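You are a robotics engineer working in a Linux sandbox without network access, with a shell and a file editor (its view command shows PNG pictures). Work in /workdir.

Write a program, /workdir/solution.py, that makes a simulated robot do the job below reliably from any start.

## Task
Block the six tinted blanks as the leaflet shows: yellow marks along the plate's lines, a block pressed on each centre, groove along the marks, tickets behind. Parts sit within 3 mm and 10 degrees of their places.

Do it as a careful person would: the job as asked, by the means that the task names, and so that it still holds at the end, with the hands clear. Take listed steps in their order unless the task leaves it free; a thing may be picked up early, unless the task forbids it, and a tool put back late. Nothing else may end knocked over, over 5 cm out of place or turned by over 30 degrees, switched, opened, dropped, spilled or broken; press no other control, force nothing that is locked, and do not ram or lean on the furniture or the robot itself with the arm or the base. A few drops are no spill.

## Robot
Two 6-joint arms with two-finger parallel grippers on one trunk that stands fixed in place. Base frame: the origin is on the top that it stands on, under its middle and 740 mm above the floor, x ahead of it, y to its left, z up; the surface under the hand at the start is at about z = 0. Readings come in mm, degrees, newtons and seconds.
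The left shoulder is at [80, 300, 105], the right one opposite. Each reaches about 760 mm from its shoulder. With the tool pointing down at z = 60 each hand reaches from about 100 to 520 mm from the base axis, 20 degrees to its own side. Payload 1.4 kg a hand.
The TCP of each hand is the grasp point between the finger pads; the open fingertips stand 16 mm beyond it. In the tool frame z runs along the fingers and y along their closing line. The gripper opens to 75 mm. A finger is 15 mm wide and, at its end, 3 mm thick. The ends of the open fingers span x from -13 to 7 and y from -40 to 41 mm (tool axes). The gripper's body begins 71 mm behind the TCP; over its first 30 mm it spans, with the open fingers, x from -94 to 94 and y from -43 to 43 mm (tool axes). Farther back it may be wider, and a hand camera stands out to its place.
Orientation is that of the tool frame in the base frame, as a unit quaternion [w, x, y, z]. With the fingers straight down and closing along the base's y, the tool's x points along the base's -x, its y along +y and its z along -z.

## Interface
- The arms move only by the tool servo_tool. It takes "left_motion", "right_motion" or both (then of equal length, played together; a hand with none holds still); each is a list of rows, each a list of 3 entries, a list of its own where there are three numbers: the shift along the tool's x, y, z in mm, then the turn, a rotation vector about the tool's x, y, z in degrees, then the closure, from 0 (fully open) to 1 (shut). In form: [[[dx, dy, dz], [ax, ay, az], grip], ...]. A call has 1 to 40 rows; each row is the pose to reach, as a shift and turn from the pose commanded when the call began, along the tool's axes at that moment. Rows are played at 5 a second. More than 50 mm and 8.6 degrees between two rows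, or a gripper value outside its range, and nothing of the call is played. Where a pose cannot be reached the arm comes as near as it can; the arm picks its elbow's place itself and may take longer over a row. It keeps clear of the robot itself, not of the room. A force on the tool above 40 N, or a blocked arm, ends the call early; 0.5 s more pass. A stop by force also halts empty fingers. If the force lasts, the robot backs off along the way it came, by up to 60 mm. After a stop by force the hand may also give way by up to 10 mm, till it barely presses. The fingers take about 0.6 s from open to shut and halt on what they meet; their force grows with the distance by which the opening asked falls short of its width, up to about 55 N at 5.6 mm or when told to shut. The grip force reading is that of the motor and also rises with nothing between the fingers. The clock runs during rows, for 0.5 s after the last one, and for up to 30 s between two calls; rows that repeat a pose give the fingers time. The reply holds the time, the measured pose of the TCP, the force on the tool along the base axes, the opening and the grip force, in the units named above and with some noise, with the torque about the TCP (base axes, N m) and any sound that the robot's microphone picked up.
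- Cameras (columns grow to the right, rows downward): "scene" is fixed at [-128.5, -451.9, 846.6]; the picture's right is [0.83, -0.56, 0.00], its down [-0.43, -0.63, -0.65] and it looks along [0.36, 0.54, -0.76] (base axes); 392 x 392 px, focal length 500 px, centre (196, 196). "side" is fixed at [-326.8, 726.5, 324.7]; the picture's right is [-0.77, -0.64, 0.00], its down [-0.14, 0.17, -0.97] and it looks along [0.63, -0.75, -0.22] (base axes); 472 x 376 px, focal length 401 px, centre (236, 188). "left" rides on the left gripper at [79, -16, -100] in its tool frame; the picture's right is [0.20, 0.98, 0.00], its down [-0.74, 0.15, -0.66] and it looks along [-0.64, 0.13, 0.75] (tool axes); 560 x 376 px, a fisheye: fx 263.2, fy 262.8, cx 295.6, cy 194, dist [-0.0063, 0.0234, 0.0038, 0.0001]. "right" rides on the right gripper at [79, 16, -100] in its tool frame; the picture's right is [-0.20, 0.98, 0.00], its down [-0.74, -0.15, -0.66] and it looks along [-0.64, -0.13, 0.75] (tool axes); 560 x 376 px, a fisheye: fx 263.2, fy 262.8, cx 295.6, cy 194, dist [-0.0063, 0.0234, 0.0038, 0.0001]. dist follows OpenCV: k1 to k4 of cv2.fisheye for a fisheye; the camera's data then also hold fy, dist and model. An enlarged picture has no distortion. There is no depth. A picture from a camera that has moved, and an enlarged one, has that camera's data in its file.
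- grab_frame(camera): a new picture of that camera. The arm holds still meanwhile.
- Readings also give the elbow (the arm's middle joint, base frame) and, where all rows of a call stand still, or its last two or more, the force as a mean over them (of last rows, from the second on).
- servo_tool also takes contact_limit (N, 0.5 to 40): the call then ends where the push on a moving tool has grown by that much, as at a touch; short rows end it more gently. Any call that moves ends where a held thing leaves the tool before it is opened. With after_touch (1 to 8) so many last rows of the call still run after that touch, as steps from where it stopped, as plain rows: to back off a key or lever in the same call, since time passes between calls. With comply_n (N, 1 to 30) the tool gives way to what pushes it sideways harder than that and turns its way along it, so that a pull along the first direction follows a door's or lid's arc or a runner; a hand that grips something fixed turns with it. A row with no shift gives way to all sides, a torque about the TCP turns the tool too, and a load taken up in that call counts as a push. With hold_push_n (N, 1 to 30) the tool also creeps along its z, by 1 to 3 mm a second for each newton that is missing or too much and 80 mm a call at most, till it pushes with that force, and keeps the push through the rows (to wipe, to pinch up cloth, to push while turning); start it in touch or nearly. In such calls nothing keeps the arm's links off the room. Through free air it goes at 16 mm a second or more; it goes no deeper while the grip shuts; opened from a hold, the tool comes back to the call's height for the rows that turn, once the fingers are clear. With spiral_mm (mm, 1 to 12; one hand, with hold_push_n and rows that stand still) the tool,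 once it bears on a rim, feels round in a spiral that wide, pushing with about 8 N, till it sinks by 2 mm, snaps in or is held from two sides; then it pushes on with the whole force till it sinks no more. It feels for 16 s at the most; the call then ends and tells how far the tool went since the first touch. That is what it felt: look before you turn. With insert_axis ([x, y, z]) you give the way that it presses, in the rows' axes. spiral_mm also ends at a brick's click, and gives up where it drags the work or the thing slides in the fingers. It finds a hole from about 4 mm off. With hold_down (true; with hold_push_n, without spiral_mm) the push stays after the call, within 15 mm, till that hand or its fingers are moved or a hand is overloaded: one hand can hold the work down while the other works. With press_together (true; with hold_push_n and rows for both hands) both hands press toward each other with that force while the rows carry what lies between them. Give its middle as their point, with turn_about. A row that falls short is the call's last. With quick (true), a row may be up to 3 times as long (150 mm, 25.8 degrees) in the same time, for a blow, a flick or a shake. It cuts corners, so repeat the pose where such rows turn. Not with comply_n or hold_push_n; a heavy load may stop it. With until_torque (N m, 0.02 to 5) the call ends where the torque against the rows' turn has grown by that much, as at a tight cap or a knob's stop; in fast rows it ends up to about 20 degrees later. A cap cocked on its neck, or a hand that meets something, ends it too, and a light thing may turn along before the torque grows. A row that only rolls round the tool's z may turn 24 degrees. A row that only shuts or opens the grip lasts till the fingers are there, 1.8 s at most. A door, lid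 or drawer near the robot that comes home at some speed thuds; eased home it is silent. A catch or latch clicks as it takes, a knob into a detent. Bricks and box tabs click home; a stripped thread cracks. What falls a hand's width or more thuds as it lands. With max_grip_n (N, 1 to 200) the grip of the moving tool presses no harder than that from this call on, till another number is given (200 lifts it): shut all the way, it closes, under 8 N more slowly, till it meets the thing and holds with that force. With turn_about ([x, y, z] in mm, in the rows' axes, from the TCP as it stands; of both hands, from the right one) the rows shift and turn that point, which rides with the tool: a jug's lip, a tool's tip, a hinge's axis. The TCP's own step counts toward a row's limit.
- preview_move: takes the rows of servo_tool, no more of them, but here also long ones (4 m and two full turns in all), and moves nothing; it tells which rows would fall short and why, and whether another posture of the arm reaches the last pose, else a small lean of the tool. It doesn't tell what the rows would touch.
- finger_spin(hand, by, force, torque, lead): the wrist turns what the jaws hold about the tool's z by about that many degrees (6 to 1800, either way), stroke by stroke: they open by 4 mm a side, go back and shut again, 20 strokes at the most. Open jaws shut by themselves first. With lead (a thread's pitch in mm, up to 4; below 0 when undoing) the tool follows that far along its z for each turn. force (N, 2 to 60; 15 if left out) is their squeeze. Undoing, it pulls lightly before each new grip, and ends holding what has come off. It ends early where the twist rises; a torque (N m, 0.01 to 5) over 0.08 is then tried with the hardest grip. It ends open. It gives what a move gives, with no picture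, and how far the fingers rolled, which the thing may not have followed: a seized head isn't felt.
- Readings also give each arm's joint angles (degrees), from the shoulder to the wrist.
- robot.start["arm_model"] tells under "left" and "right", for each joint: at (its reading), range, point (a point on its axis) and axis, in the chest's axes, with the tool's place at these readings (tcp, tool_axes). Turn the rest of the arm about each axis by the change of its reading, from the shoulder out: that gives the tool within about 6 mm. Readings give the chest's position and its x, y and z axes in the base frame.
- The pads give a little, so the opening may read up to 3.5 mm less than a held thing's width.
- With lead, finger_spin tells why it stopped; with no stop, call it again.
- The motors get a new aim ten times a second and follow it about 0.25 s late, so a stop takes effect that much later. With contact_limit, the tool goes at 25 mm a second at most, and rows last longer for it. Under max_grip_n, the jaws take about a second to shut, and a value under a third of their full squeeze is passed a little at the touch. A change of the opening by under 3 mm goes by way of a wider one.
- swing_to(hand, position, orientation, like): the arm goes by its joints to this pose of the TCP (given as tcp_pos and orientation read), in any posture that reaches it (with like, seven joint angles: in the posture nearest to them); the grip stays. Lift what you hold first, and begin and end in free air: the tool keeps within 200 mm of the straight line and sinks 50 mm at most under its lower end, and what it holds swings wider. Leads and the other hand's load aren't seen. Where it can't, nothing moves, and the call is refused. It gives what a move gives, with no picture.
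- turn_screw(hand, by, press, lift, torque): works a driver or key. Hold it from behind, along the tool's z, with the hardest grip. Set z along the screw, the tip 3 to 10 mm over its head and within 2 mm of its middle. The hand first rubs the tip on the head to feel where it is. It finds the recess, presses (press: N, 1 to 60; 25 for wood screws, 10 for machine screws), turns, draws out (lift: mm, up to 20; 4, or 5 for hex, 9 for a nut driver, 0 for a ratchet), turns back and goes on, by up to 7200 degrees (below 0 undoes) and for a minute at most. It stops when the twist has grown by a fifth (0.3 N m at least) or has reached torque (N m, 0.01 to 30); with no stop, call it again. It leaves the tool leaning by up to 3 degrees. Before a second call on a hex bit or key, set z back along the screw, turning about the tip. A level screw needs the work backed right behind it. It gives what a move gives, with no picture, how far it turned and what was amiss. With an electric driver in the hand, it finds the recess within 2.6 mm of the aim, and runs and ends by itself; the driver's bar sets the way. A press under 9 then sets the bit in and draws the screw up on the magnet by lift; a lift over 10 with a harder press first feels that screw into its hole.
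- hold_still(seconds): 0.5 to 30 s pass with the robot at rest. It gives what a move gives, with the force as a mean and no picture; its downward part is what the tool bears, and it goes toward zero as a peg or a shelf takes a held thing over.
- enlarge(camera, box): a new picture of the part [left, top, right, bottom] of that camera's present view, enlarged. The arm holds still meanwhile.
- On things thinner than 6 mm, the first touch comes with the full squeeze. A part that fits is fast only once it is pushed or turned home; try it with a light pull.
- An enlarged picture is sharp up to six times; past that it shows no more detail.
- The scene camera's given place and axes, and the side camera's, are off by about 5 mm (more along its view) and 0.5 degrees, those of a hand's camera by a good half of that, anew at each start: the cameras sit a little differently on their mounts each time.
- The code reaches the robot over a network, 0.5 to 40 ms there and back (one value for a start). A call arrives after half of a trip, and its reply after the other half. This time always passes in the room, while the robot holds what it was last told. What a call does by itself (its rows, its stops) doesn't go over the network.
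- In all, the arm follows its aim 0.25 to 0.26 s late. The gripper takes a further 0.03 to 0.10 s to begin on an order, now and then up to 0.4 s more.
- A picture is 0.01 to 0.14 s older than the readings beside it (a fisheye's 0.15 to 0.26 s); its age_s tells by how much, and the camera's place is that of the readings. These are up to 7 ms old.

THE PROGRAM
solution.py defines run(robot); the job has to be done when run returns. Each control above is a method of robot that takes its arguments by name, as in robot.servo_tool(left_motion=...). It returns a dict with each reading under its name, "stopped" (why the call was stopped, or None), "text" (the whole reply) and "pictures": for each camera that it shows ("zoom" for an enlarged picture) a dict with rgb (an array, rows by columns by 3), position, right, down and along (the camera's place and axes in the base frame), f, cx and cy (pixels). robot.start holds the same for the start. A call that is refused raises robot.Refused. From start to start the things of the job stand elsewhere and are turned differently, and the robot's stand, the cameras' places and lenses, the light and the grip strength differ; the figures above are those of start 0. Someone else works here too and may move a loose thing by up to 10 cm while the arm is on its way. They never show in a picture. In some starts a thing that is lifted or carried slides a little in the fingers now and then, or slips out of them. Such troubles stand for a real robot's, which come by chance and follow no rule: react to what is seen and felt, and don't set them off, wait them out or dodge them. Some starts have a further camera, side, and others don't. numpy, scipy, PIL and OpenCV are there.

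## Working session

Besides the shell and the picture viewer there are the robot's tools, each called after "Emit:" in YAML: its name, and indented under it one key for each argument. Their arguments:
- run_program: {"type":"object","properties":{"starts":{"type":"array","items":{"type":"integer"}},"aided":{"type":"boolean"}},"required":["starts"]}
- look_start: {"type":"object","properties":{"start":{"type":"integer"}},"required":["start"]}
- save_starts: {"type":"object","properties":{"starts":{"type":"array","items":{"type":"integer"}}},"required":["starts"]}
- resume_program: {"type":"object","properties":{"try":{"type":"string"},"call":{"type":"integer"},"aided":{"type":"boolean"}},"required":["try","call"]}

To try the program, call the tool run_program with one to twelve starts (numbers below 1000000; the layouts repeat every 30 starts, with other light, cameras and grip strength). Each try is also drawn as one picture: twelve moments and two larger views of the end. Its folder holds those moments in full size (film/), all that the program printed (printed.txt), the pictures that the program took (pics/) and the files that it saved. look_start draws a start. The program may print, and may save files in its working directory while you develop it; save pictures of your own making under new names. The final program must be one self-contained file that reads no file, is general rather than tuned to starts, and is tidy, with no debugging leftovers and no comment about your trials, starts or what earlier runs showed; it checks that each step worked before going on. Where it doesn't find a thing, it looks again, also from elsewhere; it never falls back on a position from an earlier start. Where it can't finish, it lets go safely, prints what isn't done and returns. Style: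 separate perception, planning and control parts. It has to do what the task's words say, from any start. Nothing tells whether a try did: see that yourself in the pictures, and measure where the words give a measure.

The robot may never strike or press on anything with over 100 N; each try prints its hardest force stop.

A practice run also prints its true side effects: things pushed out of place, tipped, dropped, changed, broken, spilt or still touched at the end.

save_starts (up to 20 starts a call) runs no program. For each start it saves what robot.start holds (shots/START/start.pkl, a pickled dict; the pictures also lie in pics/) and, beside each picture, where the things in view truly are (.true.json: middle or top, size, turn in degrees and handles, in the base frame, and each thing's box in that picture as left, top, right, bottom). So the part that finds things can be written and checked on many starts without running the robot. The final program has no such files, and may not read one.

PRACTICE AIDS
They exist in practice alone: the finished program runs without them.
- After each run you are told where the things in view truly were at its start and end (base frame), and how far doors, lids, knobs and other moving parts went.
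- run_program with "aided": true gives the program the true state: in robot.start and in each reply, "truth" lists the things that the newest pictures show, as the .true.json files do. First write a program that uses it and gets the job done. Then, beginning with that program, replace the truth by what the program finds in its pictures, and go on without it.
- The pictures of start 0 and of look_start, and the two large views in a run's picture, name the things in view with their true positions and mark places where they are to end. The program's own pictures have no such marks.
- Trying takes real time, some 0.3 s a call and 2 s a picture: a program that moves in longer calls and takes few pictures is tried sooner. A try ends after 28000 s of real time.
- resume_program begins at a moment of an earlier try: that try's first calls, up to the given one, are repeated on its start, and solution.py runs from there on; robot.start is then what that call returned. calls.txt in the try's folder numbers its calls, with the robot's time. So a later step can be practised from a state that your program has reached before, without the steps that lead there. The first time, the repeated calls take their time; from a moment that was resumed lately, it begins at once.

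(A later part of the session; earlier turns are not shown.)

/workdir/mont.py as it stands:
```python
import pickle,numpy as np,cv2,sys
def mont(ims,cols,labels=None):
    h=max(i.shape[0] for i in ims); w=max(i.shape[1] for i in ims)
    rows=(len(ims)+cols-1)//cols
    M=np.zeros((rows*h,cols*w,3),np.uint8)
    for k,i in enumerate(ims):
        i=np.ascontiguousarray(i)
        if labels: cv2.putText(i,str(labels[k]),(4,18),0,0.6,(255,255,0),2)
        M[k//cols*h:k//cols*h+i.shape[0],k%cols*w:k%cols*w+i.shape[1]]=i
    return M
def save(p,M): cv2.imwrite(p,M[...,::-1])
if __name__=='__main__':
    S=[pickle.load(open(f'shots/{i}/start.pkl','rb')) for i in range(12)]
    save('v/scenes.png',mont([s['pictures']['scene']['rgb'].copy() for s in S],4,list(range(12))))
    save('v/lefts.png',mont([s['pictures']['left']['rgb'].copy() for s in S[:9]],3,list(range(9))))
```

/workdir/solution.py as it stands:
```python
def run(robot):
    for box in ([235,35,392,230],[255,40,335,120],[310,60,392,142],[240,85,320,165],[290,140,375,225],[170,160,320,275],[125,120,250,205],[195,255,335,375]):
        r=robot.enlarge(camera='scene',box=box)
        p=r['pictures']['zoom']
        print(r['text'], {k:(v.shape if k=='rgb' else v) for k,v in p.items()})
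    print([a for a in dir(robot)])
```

Emit:
run_program:
  starts: [2]
  aided: true

```text
start 2: the program ran to its end; ended at 0 s after 8 calls; force stops 0; side effects: none; picture: runs/004_start2/film.png
truly, at the start (base frame, mm): tinted blank middle [259.0, 359.0, 24.0], turned -48.0 degrees; edging block middle [234.0, 434.0, 16.0], turned -83.0 degrees; tinted blank middle [359.0, -35.0, 24.0], turned -143.0 degrees; edging block middle [170.0, -102.0, 16.0], turned -93.0 degrees; job ticket middle [436.0, 448.0, 33.0], turned -83.0 degrees; tinted blank middle [189.0, -26.0, 24.0], turned -13.0 degrees; edging block middle [279.0, 440.0, 16.0], turned -83.0 degrees; tinted blank middle [343.0, 371.0, 24.0], turned -108.0 degrees; edging block middle [215.0, -104.0, 16.0], turned -93.0 degrees; job ticket middle [471.0, 453.0, 33.0], turned -83.0 degrees; tinted blank middle [428.0, 382.0, 24.0], turned -23.0 degrees; edging block middle [324.0, 446.0, 16.0], turned -83.0 degrees; tinted blank middle [274.0, -31.0, 24.0], turned -73.0 degrees; edging block middle [260.0, -107.0, 16.0], turned -93.0 degrees; job ticket middle [367.0, 439.0, 33.0], turned -83.0 degrees; left frame hinge middle [366.0, -316.0, 42.0], turned to 0.0 degrees (shut 0.0, open 80.0)
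truly, at the end (base frame, mm): tinted blank middle [259.0, 359.0, 24.0], turned -48.0 degrees; edging block middle [234.0, 434.0, 16.0], turned -83.0 degrees; tinted blank middle [359.0, -35.0, 24.0], turned -143.0 degrees; edging block middle [170.0, -102.0, 16.0], turned -93.0 degrees; job ticket middle [436.0, 448.0, 33.0], turned -83.0 degrees; tinted blank middle [189.0, -26.0, 24.0], turned -13.0 degrees; edging block middle [279.0, 440.0, 16.0], turned -83.0 degrees; tinted blank middle [343.0, 371.0, 24.0], turned -108.0 degrees; edging block middle [215.0, -104.0, 16.0], turned -93.0 degrees; job ticket middle [471.0, 453.0, 33.0], turned -83.0 degrees; tinted blank middle [428.0, 382.0, 24.0], turned -23.0 degrees; edging block middle [324.0, 446.0, 16.0], turned -83.0 degrees; tinted blank middle [274.0, -31.0, 24.0], turned -73.0 degrees; edging block middle [260.0, -107.0, 16.0], turned -93.0 degrees; job ticket middle [367.0, 439.0, 33.0], turned -83.0 degrees; left frame hinge middle [366.0, -316.0, 42.0], turned to 0.0 degrees (shut 0.0, open 80.0)
truly, parts that move: left frame hinge turns from 0 (shut) to 80 (open) degrees: 0 at the start, 0 to 0 on the way, 0 at the end
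,  770.5]), 'right': array([ 0.8747, -0.4846,  0.    ]), 'down': array([-0.3127, -0.5643, -0.7641]), 'along': array([ 0.3703,  0.6683, -0.6451]), 'f': 2402.4, 'cx': -289.1, 'cy': 764.4, 'age_s': 0.045, 'rgb': (392, 392, 3)}
4.78 times; it has an f, cx and cy of its own {'position': array([-129.3, -484.1,  770.5]), 'right': array([ 0.8747, -0.4846,  0.    ]), 'down': array([-0.3127, -0.5643, -0.7641]), 'along': array([ 0.3703,  0.6683, -0.6451]), 'f': 2343.8, 'cx': -545.0, 'cy': 650.1, 'age_s': 0.052, 'rgb': (392, 392, 3)}
4.90 times; it has an f, cx and cy of its own {'position': array([-129.3, -484.1,  770.5]), 'right': array([ 0.8747, -0.4846,  0.    ]), 'down': array([-0.3127, -0.5643, -0.7641]), 'along': array([ 0.3703,  0.6683, -0.6451]), 'f': 2402.4, 'cx': -215.6, 'cy': 543.9, 'age_s': 0.025, 'rgb': (392, 392, 3)}
4.61 times; it has an f, cx and cy of its own {'position': array([-129.3, -484.1,  770.5]), 'right': array([ 0.8747, -0.4846,  0.    ]), 'down': array([-0.3127, -0.5643, -0.7641]), 'along': array([ 0.3703,  0.6683, -0.6451]), 'f': 2261.1, 'cx': -433.5, 'cy': 258.3, 'age_s': 0.042, 'rgb': (392, 392, 3)}
2.61 times; it has an f, cx and cy of its own {'position': array([-129.3, -484.1,  770.5]), 'right': array([ 0.8747, -0.4846,  0.    ]), 'down': array([-0.3127, -0.5643, -0.7641]), 'along': array([ 0.3703,  0.6683, -0.6451]), 'f': 1281.3, 'cx': 67.9, 'cy': 139.8, 'age_s': 0.038, 'rgb': (392, 392, 3)}
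3.14 times; it has an f, cx and cy of its own {'position': array([-129.3, -484.1,  770.5]), 'right': array([ 0.8747, -0.4846,  0.    ]), 'down': array([-0.3127, -0.5643, -0.7641]), 'along': array([ 0.3703,  0.6683, -0.6451]), 'f': 1537.6, 'cx': 222.7, 'cy': 301.1, 'age_s': 0.022, 'rgb': (392, 392, 3)}
2.80 times; it has an f, cx and cy of its own {'position': array([-129.3, -484.1,  770.5]), 'right': array([ 0.8747, -0.4846,  0.    ]), 'down': array([-0.3127, -0.5643, -0.7641]), 'along': array([ 0.3703,  0.6683, -0.6451]), 'f': 1372.8, 'cx': 2.8, 'cy': -137.2, 'age_s': 0.028, 'rgb': (392, 392, 3)}
['Refused', '__class__', '__delattr__', '__dict__', '__dir__', '__doc__', '__eq__', '__firstlineno__', '__format__', '__ge__', '__getattr__', '__getattribute__', '__getstate__', '__gt__', '__hash__', '__init__', '__init_subclass__', '__le__', '__lt__', '__module__', '__ne__', '__new__', '__reduce__', '__reduce_ex__', '__repr__', '__setattr__', '__sizeof__', '__static_attributes__', '__str__', '__subclasshook__', '__weakref__', '_answer', '_n', 'start']
```

```bash
cd /workdir; ls -R runs/004_start2; cat runs/004_start2/calls.txt; python3 -c "
from mont import *
import glob
f=sorted(glob.glob('runs/004_start2/pics/*zoom*.png'))
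ims=[cv2.resize(cv2.imread(x)[...,::-1],None,fx=1.3,fy=1.3,interpolation=cv2.INTER_CUBIC) for x in f]
save('v/a.png',mont(ims,3))
"
```

```text
runs/004_start2:
calls.txt
film
film.png
pics
printed.txt
solution.py

runs/004_start2/film:
00_0s.png
01_0s.png
02_0s.png
03_0s.png
04_0s.png
05_0s.png
06_0s.png
07_0s.png
08_0s.png
09_0s.png
10_0s.png
11_0s.png

runs/004_start2/pics:
000_left.json
000_left.png
000_right.json
000_right.png
000_scene.json
000_scene.png
000_side.json
000_side.png
001_zoom.json
001_zoom.png
002_zoom.json
002_zoom.png
003_zoom.json
003_zoom.png
004_zoom.json
004_zoom.png
005_zoom.json
005_zoom.png
006_zoom.json
006_zoom.png
007_zoom.json
007_zoom.png
008_zoom.json
008_zoom.png
1 0.1 s enlarge
2 0.1 s enlarge
3 0.1 s enlarge
4 0.2 s enlarge
5 0.2 s enlarge
6 0.2 s enlarge
7 0.3 s enlarge
8 0.3 s enlarge
```

View /workdir/v/a.png

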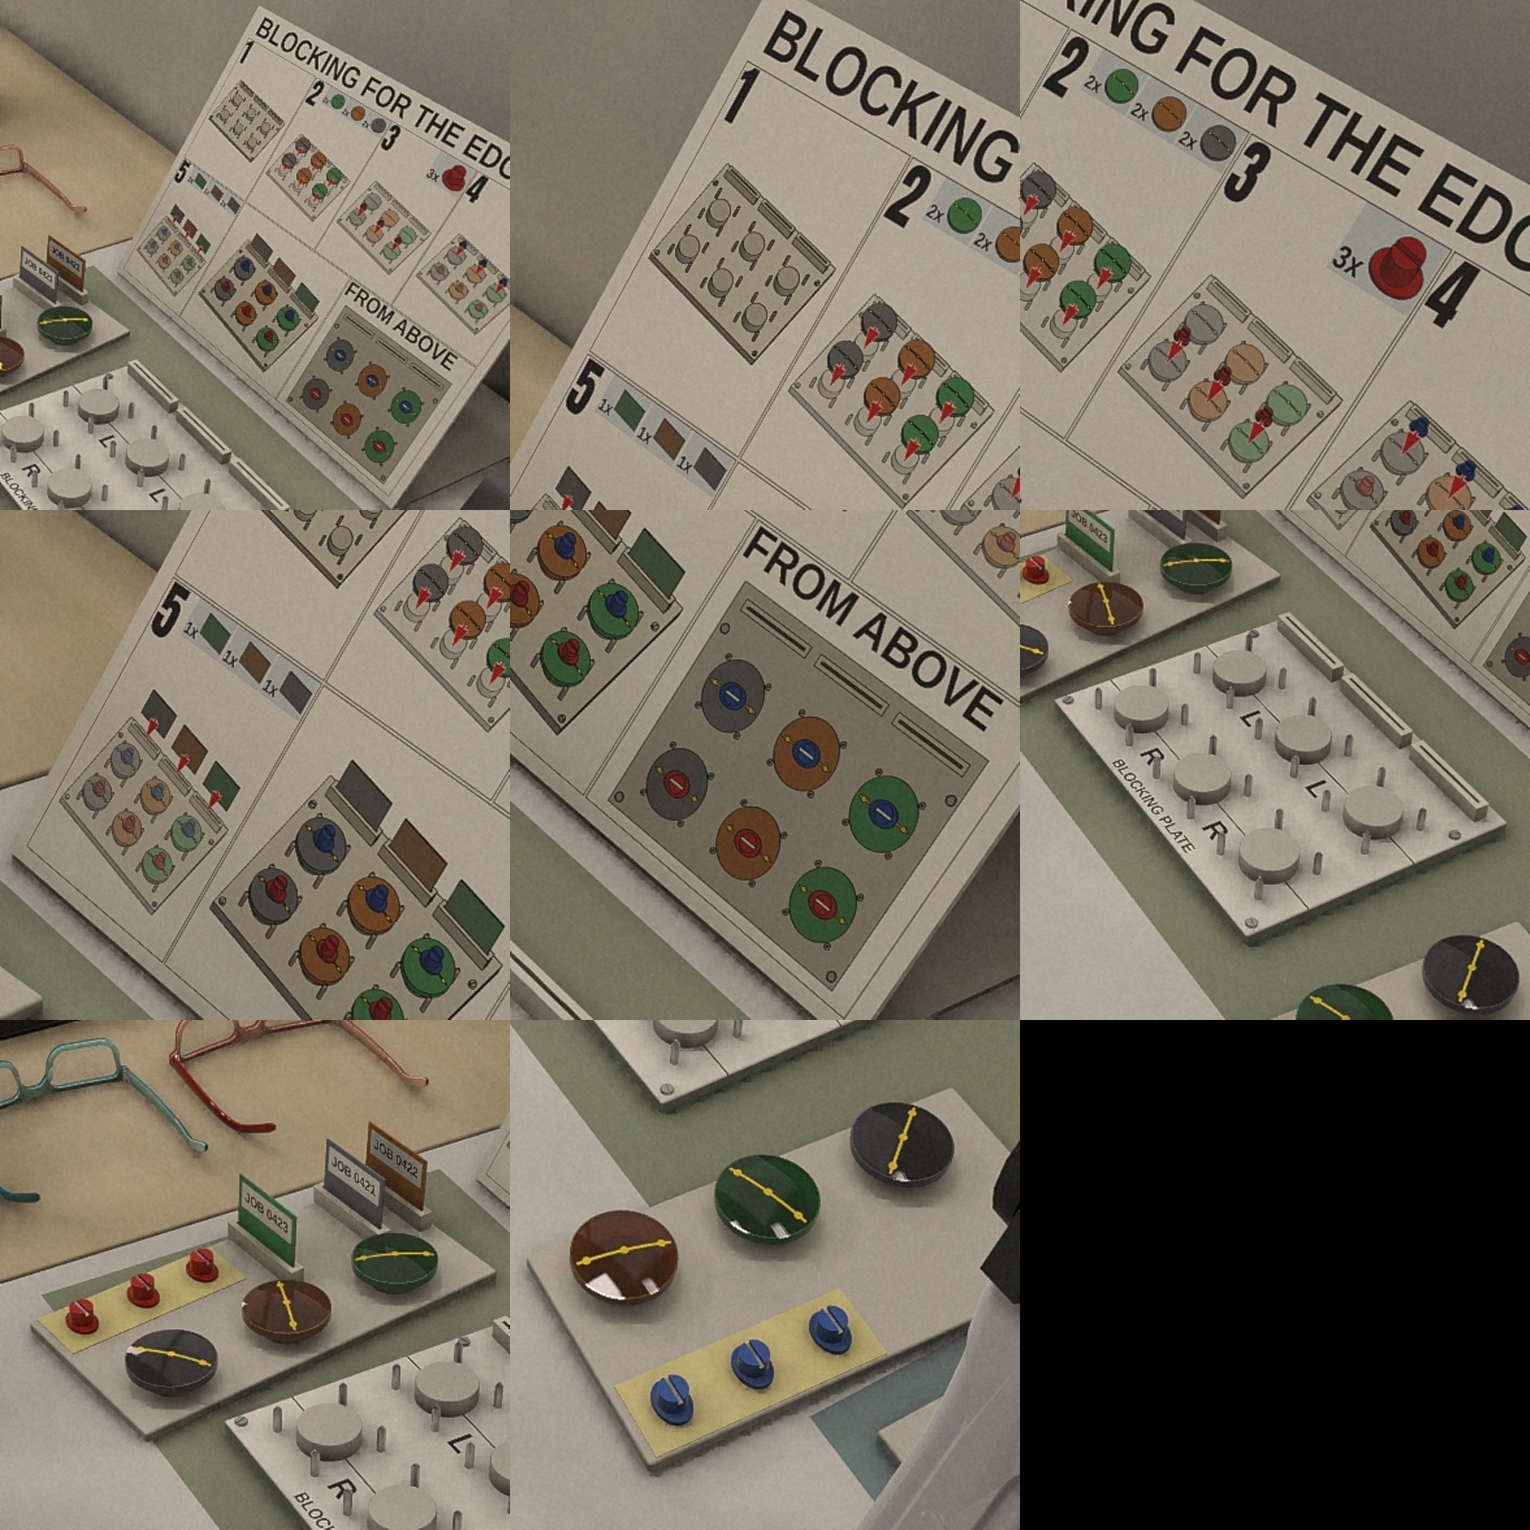

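View /workdir/runs/004_start2/film.png

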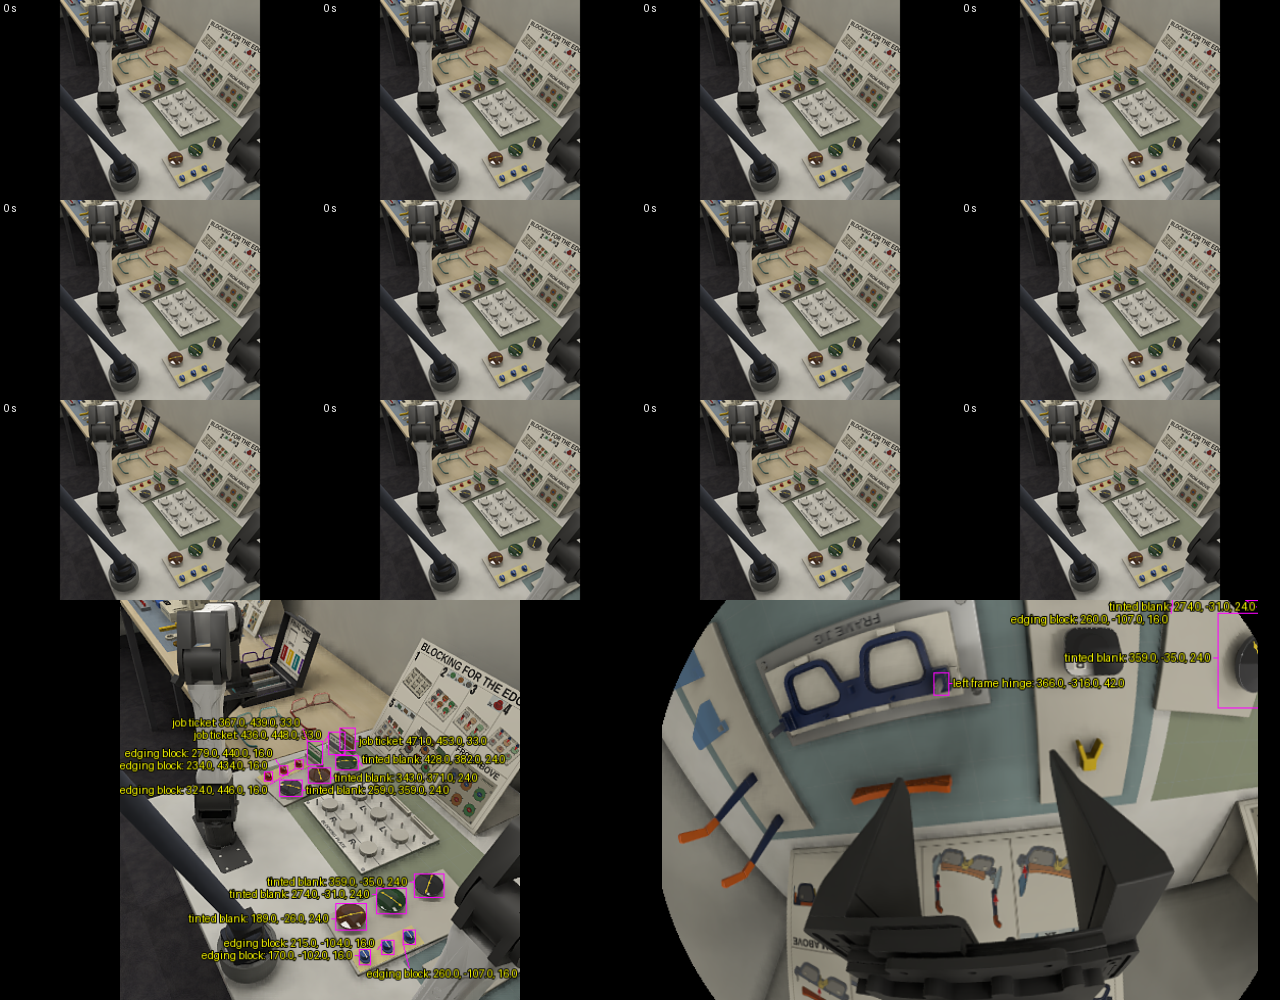

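```bash
cd /workdir; python3 -c "
from mont import *
S=[pickle.load(open(f'shots/{i}/start.pkl','rb')) for i in range(30)]
save('v/scenes.png',mont([cv2.resize(s['pictures']['scene']['rgb'],None,fx=.8,fy=.8,interpolation=cv2.INTER_AREA) for s in S[12:]],5,list(range(12,30))))
"
```

```text
(no output)
```

View /workdir/v/scenes.png

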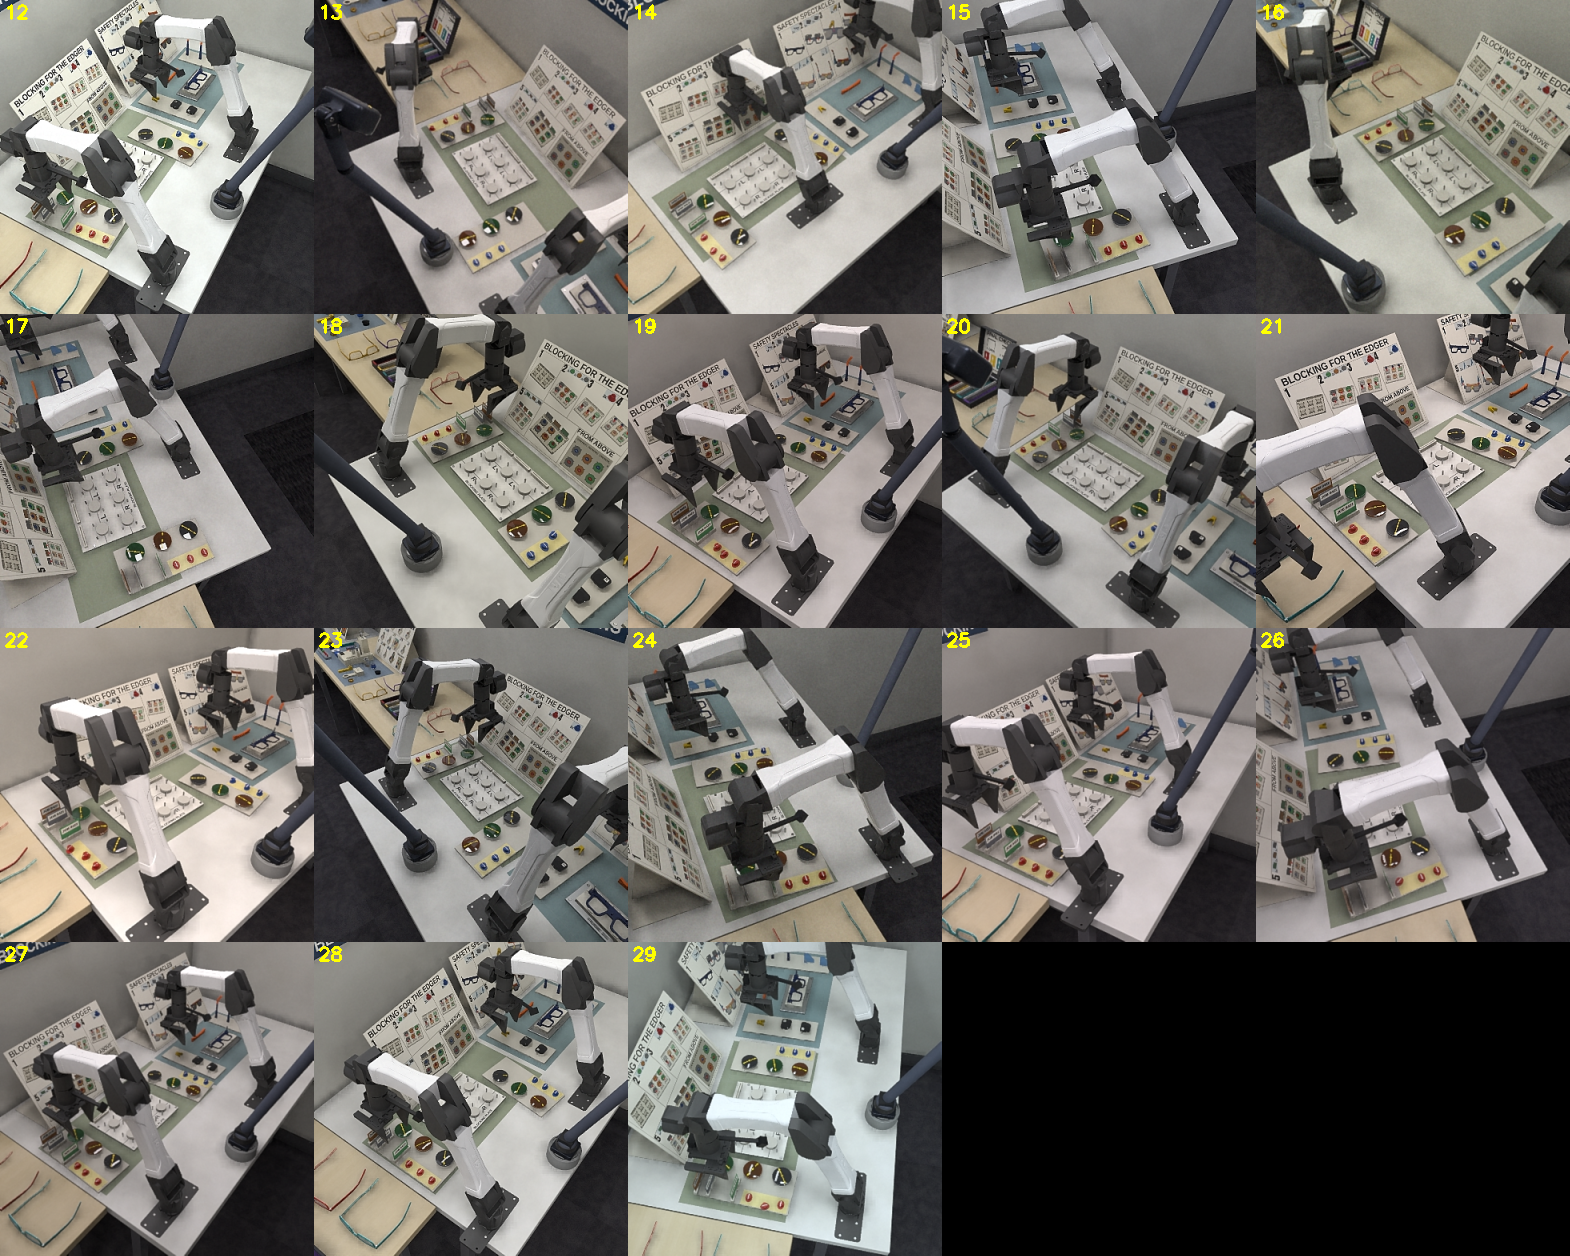

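```bash
cd /workdir; cat > kin.py <<'E'
import numpy as np, pickle
from scipy.spatial.transform import Rotation as Rot
from scipy.optimize import least_squares
def rotz(d): return Rot.from_euler('z',d,degrees=True).as_matrix()
DOWN=np.diag([-1.,1,-1])
class Kin:
    def __init__(s,start,hand):
        m=start['arm_model'][hand]; s.idx=[0,1,3,4,5,6]
        c=np.array(start['chest position'])
        s.at=np.array(m['at'])[s.idx]; s.rng=np.array(m['range'])[s.idx]
        s.pt=np.array(m['point'])[s.idx]+c; s.ax=np.array(m['axis'])[s.idx]; s.ax/=np.linalg.norm(s.ax,axis=1)[:,None]
        s.tcp=np.array(m['tcp'])+c; s.R=Rot.from_matrix(np.array(m['tool_axes']).T).as_matrix()
    def fk(s,q):
        p=s.tcp.copy();R=s.R
        for i in range(5,-1,-1):
            r=Rot.from_rotvec(s.ax[i]*np.radians(q[i]-s.at[i])).as_matrix()
            p=s.pt[i]+r@(p-s.pt[i]);R=r@R
        return p,R
    def ik(s,p,R,q0=None):
        def f(q):
            a,B=s.fk(q); return np.r_[a-p,200*Rot.from_matrix(B@R.T).as_rotvec()]
        if q0 is None:
            q0=s.at.copy(); az=np.degrees(np.arctan2(*(p-s.pt[0])[1::-1])); q0[0]=az*s.ax[0][2]
        r=least_squares(f,np.clip(q0,s.rng[:,0]+1,s.rng[:,1]-1),bounds=(s.rng[:,0],s.rng[:,1]),xtol=1e-4)
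        return r.x,np.linalg.norm(r.fun)
if __name__=='__main__':
    S=pickle.load(open('shots/0/start.pkl','rb'))
    k=Kin(S,'left')
    np.set_printoptions(precision=0,suppress=True,linewidth=200)
    for z in (20,70,120,170,220):
        print('z',z)
        for r in (100,130,160,200,300,400,450,480,500,520,540):
            q,e=k.ik(np.array([60+r,300,z]),DOWN); print('  ',r,q,round(e,1),end=';')
        print()
E
python3 kin.py
```

```text
z 20
   100 [  0. -26. 149.  57.  90.   0.] 0.0;   130 [  0. -17. 144.  54.  90.   0.] 0.0;   160 [  0. -10. 138.  52.  90.   0.] 0.0;   200 [  0.  -1. 130.  51.  90.   0.] 0.0;   300 [  0.  20. 106.  55.  90.   0.] 0.0;   400 [ 0. 42. 72. 67. 90.  0.] 0.0;   450 [ 0. 57. 44. 79. 90.  0.] 0.0;   480 [ 0. 69. 21. 88. 90.  0.] 8.3;   500 [ 0. 72. 16. 88. 90.  0.] 20.4;   520 [ 0. 73. 14. 86. 90.  0.] 32.9;   540 [ 0. 73. 14. 83. 90.  0.] 45.4;
z 70
   100 [  0. -29. 138.  70.  90.   0.] 0.0;   130 [  0. -21. 134.  67.  90.   0.] 0.0;   160 [  0. -14. 129.  65.  90.   0.] 0.0;   200 [  0.  -5. 122.  63.  90.   0.] 0.0;   300 [ 0. 17. 98. 65. 90.  0.] 0.0;   400 [ 0. 41. 62. 77. 90.  0.] 0.0;   450 [ 0. 56. 34. 88. 90.  0.] 6.1;   480 [ 0. 61. 27. 88. 90.  0.] 21.6;   500 [ 0. 64. 21. 88. 90.  0.] 32.6;   520 [ 0. 66. 16. 88. 90.  0.] 44.3;   540 [ 0. 68. 14. 86. 90.  0.] 56.4;
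z 120
   100 [  0. -29. 127.  82.  90.   0.] 0.0;   130 [  0. -22. 123.  79.  90.   0.] 0.0;   160 [  0. -15. 119.  76.  90.   0.] 0.0;   200 [  0.  -6. 111.  75.  90.   0.] 0.0;   300 [ 0. 16. 88. 77. 90.  0.] 0.0;   400 [ 0. 41. 50. 88. 90.  0.] 3.6;   450 [ 0. 49. 38. 88. 90.  0.] 24.3;   480 [ 0. 53. 30. 88. 90.  0.] 38.3;   500 [ 0. 56. 25. 88. 90.  0.] 48.3;   520 [ 0. 59. 20. 88. 90.  0.] 59.0;   540 [ 0. 62. 15. 88. 90.  0.] 70.3;
z 170
   100 [  0. -28. 118.  88.  90.   0.] 16.3;   130 [  0. -21. 112.  88.  90.   0.] 5.5;   160 [  0. -14. 106.  87.  90.   0.] 0.0;   200 [ 0. -5. 99. 86. 90.  0.] 0.0;   300 [ 0. 17. 75. 88. 90.  0.] 0.9;   400 [ 0. 34. 51. 88. 90.  0.] 26.8;   450 [ 0. 42. 39. 88. 90.  0.] 45.0;   480 [ 0. 47. 32. 88. 90.  0.] 57.6;   500 [ 0. 50. 27. 88. 90.  0.] 66.8;   520 [ 0. 53. 22. 88. 90.  0.] 76.6;   540 [ 0. 56. 17. 88. 90.  0.] 87.0;
z 220
   100 [  0. -29. 112.  88.  90.   0.] 54.7;   130 [  0. -23. 107.  88.  90.   0.] 43.9;   160 [  0. -17. 102.  88.  90.   0.] 36.0;   200 [ 0. -8. 94. 88. 90.  0.] 29.5;   300 [ 0. 11. 74. 88. 90.  0.] 31.2;   400 [ 0. 29. 51. 88. 90.  0.] 51.7;   450 [ 0. 37. 39. 88. 90.  0.] 67.7;   480 [ 0. 42. 32. 88. 90.  0.] 79.1;   500 [ 0. 45. 27. 88. 90.  0.] 87.4;   520 [ 0. 48. 22. 88. 90.  0.] 96.5;   540 [ 0. 51. 18. 88. 90.  0.] 106.2;
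```

```bash
cd /workdir; cat > xlib.py <<'E'
import numpy as np, pickle
from scipy.spatial.transform import Rotation as Rot
def rotz(d): return Rot.from_euler('z',d,degrees=True).as_matrix()
def roty(d): return Rot.from_euler('y',d,degrees=True).as_matrix()
DOWN=np.diag([-1.,1,-1])
LOG=[]
class X:
    def __init__(s,robot,hand):
        s.r=robot;s.h=hand;s.last=robot.start;s.g=0
    def pose(s):
        q=s.last[s.h+'_orientation']
        return np.array(s.last[s.h+'_tcp_pos']),Rot.from_quat([*q[1:],q[0]]).as_matrix()
    def rel(s,d,rv,step=35,hold=0,**kw):
        n=int(max(1,np.ceil(np.linalg.norm(d)/step),np.ceil(np.linalg.norm(rv)/7)))
        rows=[[list(d*t),list(rv*t),s.g] for t in np.arange(1,n+1)/n]
        rows+=[rows[-1]]*hold
        s.last=s.r.servo_tool(**{s.h+'_motion':rows},**kw)
        return s.last
    def go(s,p,R,n=2,**kw):
        for i in range(n):
            a,B=s.pose()
            s.rel(B.T@(np.array(p)-a),np.degrees(Rot.from_matrix(B.T@R).as_rotvec()),**kw)
            a,B=s.pose()
            print(s.h,'go',p,'err',np.round(a-p,1),np.round(np.degrees(Rot.from_matrix(B@R.T).as_rotvec()),1),s.last['stopped'],s.last['time'],s.last[s.h+'_contact_force'],list(s.last.get('pictures',{})))
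    def pic(s,tag,box=None,cam=None):
        cam=cam or s.h
        r=s.r.grab_frame(camera=cam) if box is None else s.r.enlarge(camera=cam,box=box)
        p=list(r['pictures'].values())[0]
        LOG.append(dict(tag=tag,pic=p,read={k:v for k,v in s.last.items() if k!='pictures'},truth=r.get('truth')))
        return r
def dump(): pickle.dump(LOG,open('log.pkl','wb'))
E
cat xlib.py > solution.py; cat >> solution.py <<'E'
def run(robot):
    L=X(robot,'left')
    L.go([330,330,120],DOWN)
    print(L.last['text'])
    r=L.pic('a'); print(r['text'])
    for p,yaw in (([330,170,120],0),([330,170,80],0),([280,170,120],0),([380,170,110],0),([330,170,120],-60),([330,170,120],60),([330,100,80],-30),([330,240,80],0),([300,170,60],0)):
        L.go(p,rotz(yaw)@DOWN,n=3)
        L.pic('f')
        r=L.pic('z',[40,0,540,336]); print(r['text'])
    L.go([330,380,120],DOWN); L.pic('f'); L.pic('z',[140,0,460,215])
    L.go([260,420,80],DOWN); L.pic('f'); L.pic('z',[140,0,460,215])
    L.g=1; L.rel(np.zeros(3),np.zeros(3),hold=5); L.pic('f'); L.pic('z',[220,130,370,230])
    dump()
E
```

```text
(no output)
```

Emit:
run_program:
  starts: [2]
  aided: true

```text
start 2: the program ran to its end; ended at 42 s after 59 calls; force stops 0; side effects: none; picture: runs/005_start2/film.png
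truly, at the start (base frame, mm): tinted blank middle [259.0, 359.0, 24.0], turned -48.0 degrees; edging block middle [234.0, 434.0, 16.0], turned -83.0 degrees; tinted blank middle [359.0, -35.0, 24.0], turned -143.0 degrees; edging block middle [170.0, -102.0, 16.0], turned -93.0 degrees; job ticket middle [436.0, 448.0, 33.0], turned -83.0 degrees; tinted blank middle [189.0, -26.0, 24.0], turned -13.0 degrees; edging block middle [279.0, 440.0, 16.0], turned -83.0 degrees; tinted blank middle [343.0, 371.0, 24.0], turned -108.0 degrees; edging block middle [215.0, -104.0, 16.0], turned -93.0 degrees; job ticket middle [471.0, 453.0, 33.0], turned -83.0 degrees; tinted blank middle [428.0, 382.0, 24.0], turned -23.0 degrees; edging block middle [324.0, 446.0, 16.0], turned -83.0 degrees; tinted blank middle [274.0, -31.0, 24.0], turned -73.0 degrees; edging block middle [260.0, -107.0, 16.0], turned -93.0 degrees; job ticket middle [367.0, 439.0, 33.0], turned -83.0 degrees; left frame hinge middle [366.0, -316.0, 42.0], turned to 0.0 degrees (shut 0.0, open 80.0)
truly, at the end (base frame, mm): tinted blank middle [259.0, 359.0, 24.0], turned -48.0 degrees; edging block middle [234.0, 434.0, 16.0], turned -83.0 degrees; tinted blank middle [359.0, -35.0, 24.0], turned -143.0 degrees; edging block middle [170.0, -102.0, 16.0], turned -93.0 degrees; job ticket middle [436.0, 448.0, 33.0], turned -83.0 degrees; tinted blank middle [189.0, -26.0, 24.0], turned -13.0 degrees; edging block middle [279.0, 440.0, 16.0], turned -83.0 degrees; tinted blank middle [343.0, 371.0, 24.0], turned -108.0 degrees; edging block middle [215.0, -104.0, 16.0], turned -93.0 degrees; job ticket middle [471.0, 453.0, 33.0], turned -83.0 degrees; tinted blank middle [428.0, 382.0, 24.0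], turned -23.0 degrees; edging block middle [324.0, 446.0, 16.0], turned -83.0 degrees; tinted blank middle [274.0, -31.0, 24.0], turned -73.0 degrees; edging block middle [260.0, -107.0, 16.0], turned -93.0 degrees; job ticket middle [367.0, 439.0, 33.0], turned -83.0 degrees; left frame hinge middle [366.0, -316.0, 42.0], turned to 0.0 degrees (shut 0.0, open 80.0)
truly, parts that move: left frame hinge turns from 0 (shut) to 80 (open) degrees: 0 at the start, 0 to 0 on the way, 0 at the end
]
left go [280, 170, 120] err [-3.1  2.  -1.1] [0.3 0.5 0.2] None 10.8 [1.6, 0.4, 0.1] []
left go [280, 170, 120] err [-2.4  0.7 -0.9] [0.2 0.3 0.1] None 11.5 [-2.6, 0.3, -1.3] []
0.50 times; it has an f, cx and cy of its own
left go [380, 170, 110] err [-0.8 -0.6  1.8] [-0.6 -1.3  0.1] None 12.8 [-1.7, -0.1, 0.2] []
left go [380, 170, 110] err [-0.4 -0.4  0.1] [0.2 0.5 0.2] None 13.5 [-4.7, 1.8, -1.4] []
left go [380, 170, 110] err [ 0.3 -0.6  0. ] [ 0.1  0.2 -0.1] None 14.2 [0.3, -0.5, 0.3] []
0.50 times; it has an f, cx and cy of its own
left go [330, 170, 120] err [ 1.1  2.5 -1.5] [0.6 1.2 0.5] None 16.7 [1.1, -1.7, -0.5] []
left go [330, 170, 120] err [ 0.9 -0.2  1.3] [ 0.1  0.1 -0. ] None 17.4 [3.0, -1.5, 0.5] []
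left go [330, 170, 120] err [-1.3  0.  -0.6] [-0.3  0.  -0.2] None 18.4 [-1.1, 0.2, -0.8] []
0.50 times; it has an f, cx and cy of its own
left go [330, 170, 120] err [-0.6 -1.7  0.8] [-0.3 -0.3 -1.3] None 22.6 [2.7, -0.5, 0.8] []
left go [330, 170, 120] err [ 0.6 -1.1  0.8] [-0.2 -0.4  0. ] None 23.3 [4.4, -1.9, 1.7] []
left go [330, 170, 120] err [0.9 0.3 0.6] [-0.2 -0.4  0.2] None 24.1 [2.2, -0.9, 1.2] []
0.50 times; it has an f, cx and cy of its own
left go [330, 100, 80] err [-3.1  5.   2.6] [0.3 0.4 1.1] None 27.3 [-1.8, 1.2, -0.6] []
left go [330, 100, 80] err [-0.5  0.9 -0.7] [0.  0.1 0.1] None 28.1 [-4.8, 3.8, -0.7] []
left go [330, 100, 80] err [-0.2 -0.4 -0.1] [ 0.  0. -0.] None 28.8 [-5.1, 4.2, -0.7] []
0.50 times; it has an f, cx and cy of its own
left go [330, 240, 80] err [ 7.3 -1.8 -4.5] [ 0.1  0.3 -1.1] None 30.4 [5.4, -1.5, 1.9] []
left go [330, 240, 80] err [ 2.3 -0.9  1. ] [ 0.  -0.5 -0.3] None 31.2 [4.1, -1.5, 1.5] []
left go [330, 240, 80] err [-3.1  0.  -1.2] [0.2 0.1 0.2] None 31.9 [2.4, -1.2, 0.2] []
0.50 times; it has an f, cx and cy of its own
left go [300, 170, 60] err [ 0.2 -0.4  3.1] [-0.1 -0.2  0.2] None 33.2 [1.7, -0.1, 0.7] []
left go [300, 170, 60] err [-0.4 -1.1  1. ] [-0.1 -0.2  0.3] None 33.9 [1.1, -0.2, 0.4] []
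left go [300, 170, 60] err [-0.5 -0.4  0.5] [-0.1 -0.2  0.2] None 34.7 [0.8, -0.2, 1.8] []
0.50 times; it has an f, cx and cy of its own
left go [330, 380, 120] err [ 2.2 -0.8 -3.9] [ 0.3 -0.6  0.2] None 36.7 [-2.2, -0.8, -0.9] []
left go [330, 380, 120] err [-0.7 -0.7  0. ] [ 0.1  0.2 -0.2] None 37.4 [-3.2, -0.9, -1.9] []
left go [260, 420, 80] err [-1.5  0.3  1.4] [-0.5  1.4 -0.3] None 38.7 [5.1, 0.9, 1.1] []
left go [260, 420, 80] err [0.3 1.  0.3] [ 0.   0.2 -0.1] None 39.4 [3.0, 1.4, 0.1] []
```

```bash
cd /workdir; ls runs/005_start2; head -32 runs/005_start2/printed.txt; cat > show.py <<'E'
from mont import *
def load(run): return pickle.load(open(f'runs/{run}/log.pkl','rb'))
E
python3 -c "
from show import *
L=load('005_start2')
print([(i,l['tag'],l['pic']['rgb'].shape,l['pic']['f'],l['pic']['cx'],l['pic']['cy']) for i,l in enumerate(L)][:5], len(L))
print(L[1]['pic']['along'],L[2]['pic']['along'])
print([(l['pic']['rgb'].shape,l['pic']['f'],l['pic']['cx'],l['pic']['cy'],l['pic']['along']) for i,l in enumerate(L)][-6:])
save('v/a.png',mont([L[i]['pic']['rgb'].copy() for i in (1,2,3,4,9,11,17,19,20,21,23,24)],3))
"
```

```text
calls.txt
film
film.png
log.pkl
pics
printed.txt
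solution.py
left go [330, 330, 120] err [-0.4  0.9 -3.8] [-0.2 -0.3  0.1] None 2.6 [-2.1, -0.2, -1.2] []
left go [330, 330, 120] err [1.1 0.5 1.2] [-0.1 -0.5 -0.1] None 3.3 [-3.4, -0.5, -2.4] []
time: 3.3
left_tcp_pos: [331.1, 330.5, 121.2]
left_orientation: [0.004, 0.001, 1.0, -0.001]
left_contact_force: [-3.4, -0.5, -2.4]
left_torque: [-0.04, -0.1, -0.03]
left_grip_width: 75.0
left_gripper_force: 0.0
left_joint angles: [-5.6, 9.2, 0.0, 95.3, 75.0, 89.8, -5.7]
left_elbow: [122.0, 306.0, 365.9]
right_tcp_pos: [398.5, -295.4, 120.8]
right_orientation: [-0.01, 0.003, 1.0, 0.004]
right_contact_force: [-0.3, -0.4, -0.7]
right_torque: [0.0, -0.04, 0.02]
right_grip_width: 75.0
right_gripper_force: 0.1
right_joint angles: [0.4, 26.0, 0.0, 73.7, 81.4, 89.5, 0.7]
right_elbow: [196.0, -299.0, 342.0]
left joints allow a turn about the tool's z of: [120.0, -130.0]
chest position: [0.0, 0.1, 105.1]
chest axes: [[1.0, 0.0, 0.0], [0.0, 1.0, 0.0], [0.0, 0.0, 1.0]]
taken
left go [330, 170, 120] err [ 1.9 -4.2  3.7] [-0.3  0.1 -0.3] None 4.9 [-3.6, 2.4, -2.4] []
left go [330, 170, 120] err [ 1.  -1.6  1.4] [ 0.   0.5 -0.1] None 5.8 [4.1, -2.3, 2.9] []
left go [330, 170, 120] err [-3.   0.9 -3.7] [0.5 1.4 0.1] None 6.5 [2.4, -2.2, 0.8] []
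0.50 times; it has an f, cx and cy of its own
left go [330, 170, 80] err [2.2 1.5 3.4] [ 0.  -0.3  0.2] None 7.5 [3.5, -1.2, 1.4] []
left go [330, 170, 80] err [-0.6  0.9 -0.7] [0.2 0.  0. ] None 8.3 [3.1, -1.4, 1.5] []
left go [330, 170, 80] err [-1.   0.9 -1.1] [0.2 0.  0. ] None 9.0 [1.5, 0.8, 2.0] []
0.50 times; it has an f, cx and cy of its own
left go [280, 170, 120] err [ 4.9 -1.4 -2.1] [-0.6 -1.4 -0.1] None 10.0 [4.1, -1.8, 1.7] []
[(0, 'a', (376, 560, 3), 263.2, 295.6, 194.0), (1, 'f', (376, 560, 3), 263.2, 295.6, 194.0), (2, 'z', (560, 560, 3), 130.5, 279.8, 279.8), (3, 'f', (376, 560, 3), 263.2, 295.6, 194.0), (4, 'z', (560, 560, 3), 130.5, 279.8, 279.8)] 25
[ 0.6237  0.1404 -0.7689] [ 0.6237  0.1405 -0.7689]
[((376, 560, 3), 263.2, 295.6, 194.0, array([ 0.6406,  0.1322, -0.7564])), ((560, 560, 3), 320.5, 269.5, 436.6, array([ 0.6407,  0.1322, -0.7563])), ((376, 560, 3), 263.2, 295.6, 194.0, array([ 0.6393,  0.1325, -0.7574])), ((560, 560, 3), 320.5, 269.5, 436.6, array([ 0.6393,  0.1324, -0.7575])), ((376, 560, 3), 263.2, 295.6, 194.0, array([ 0.6418,  0.1324, -0.7554])), ((560, 560, 3), 935.8, 282.3, 333.2, array([ 0.6418,  0.1324, -0.7554]))]
```

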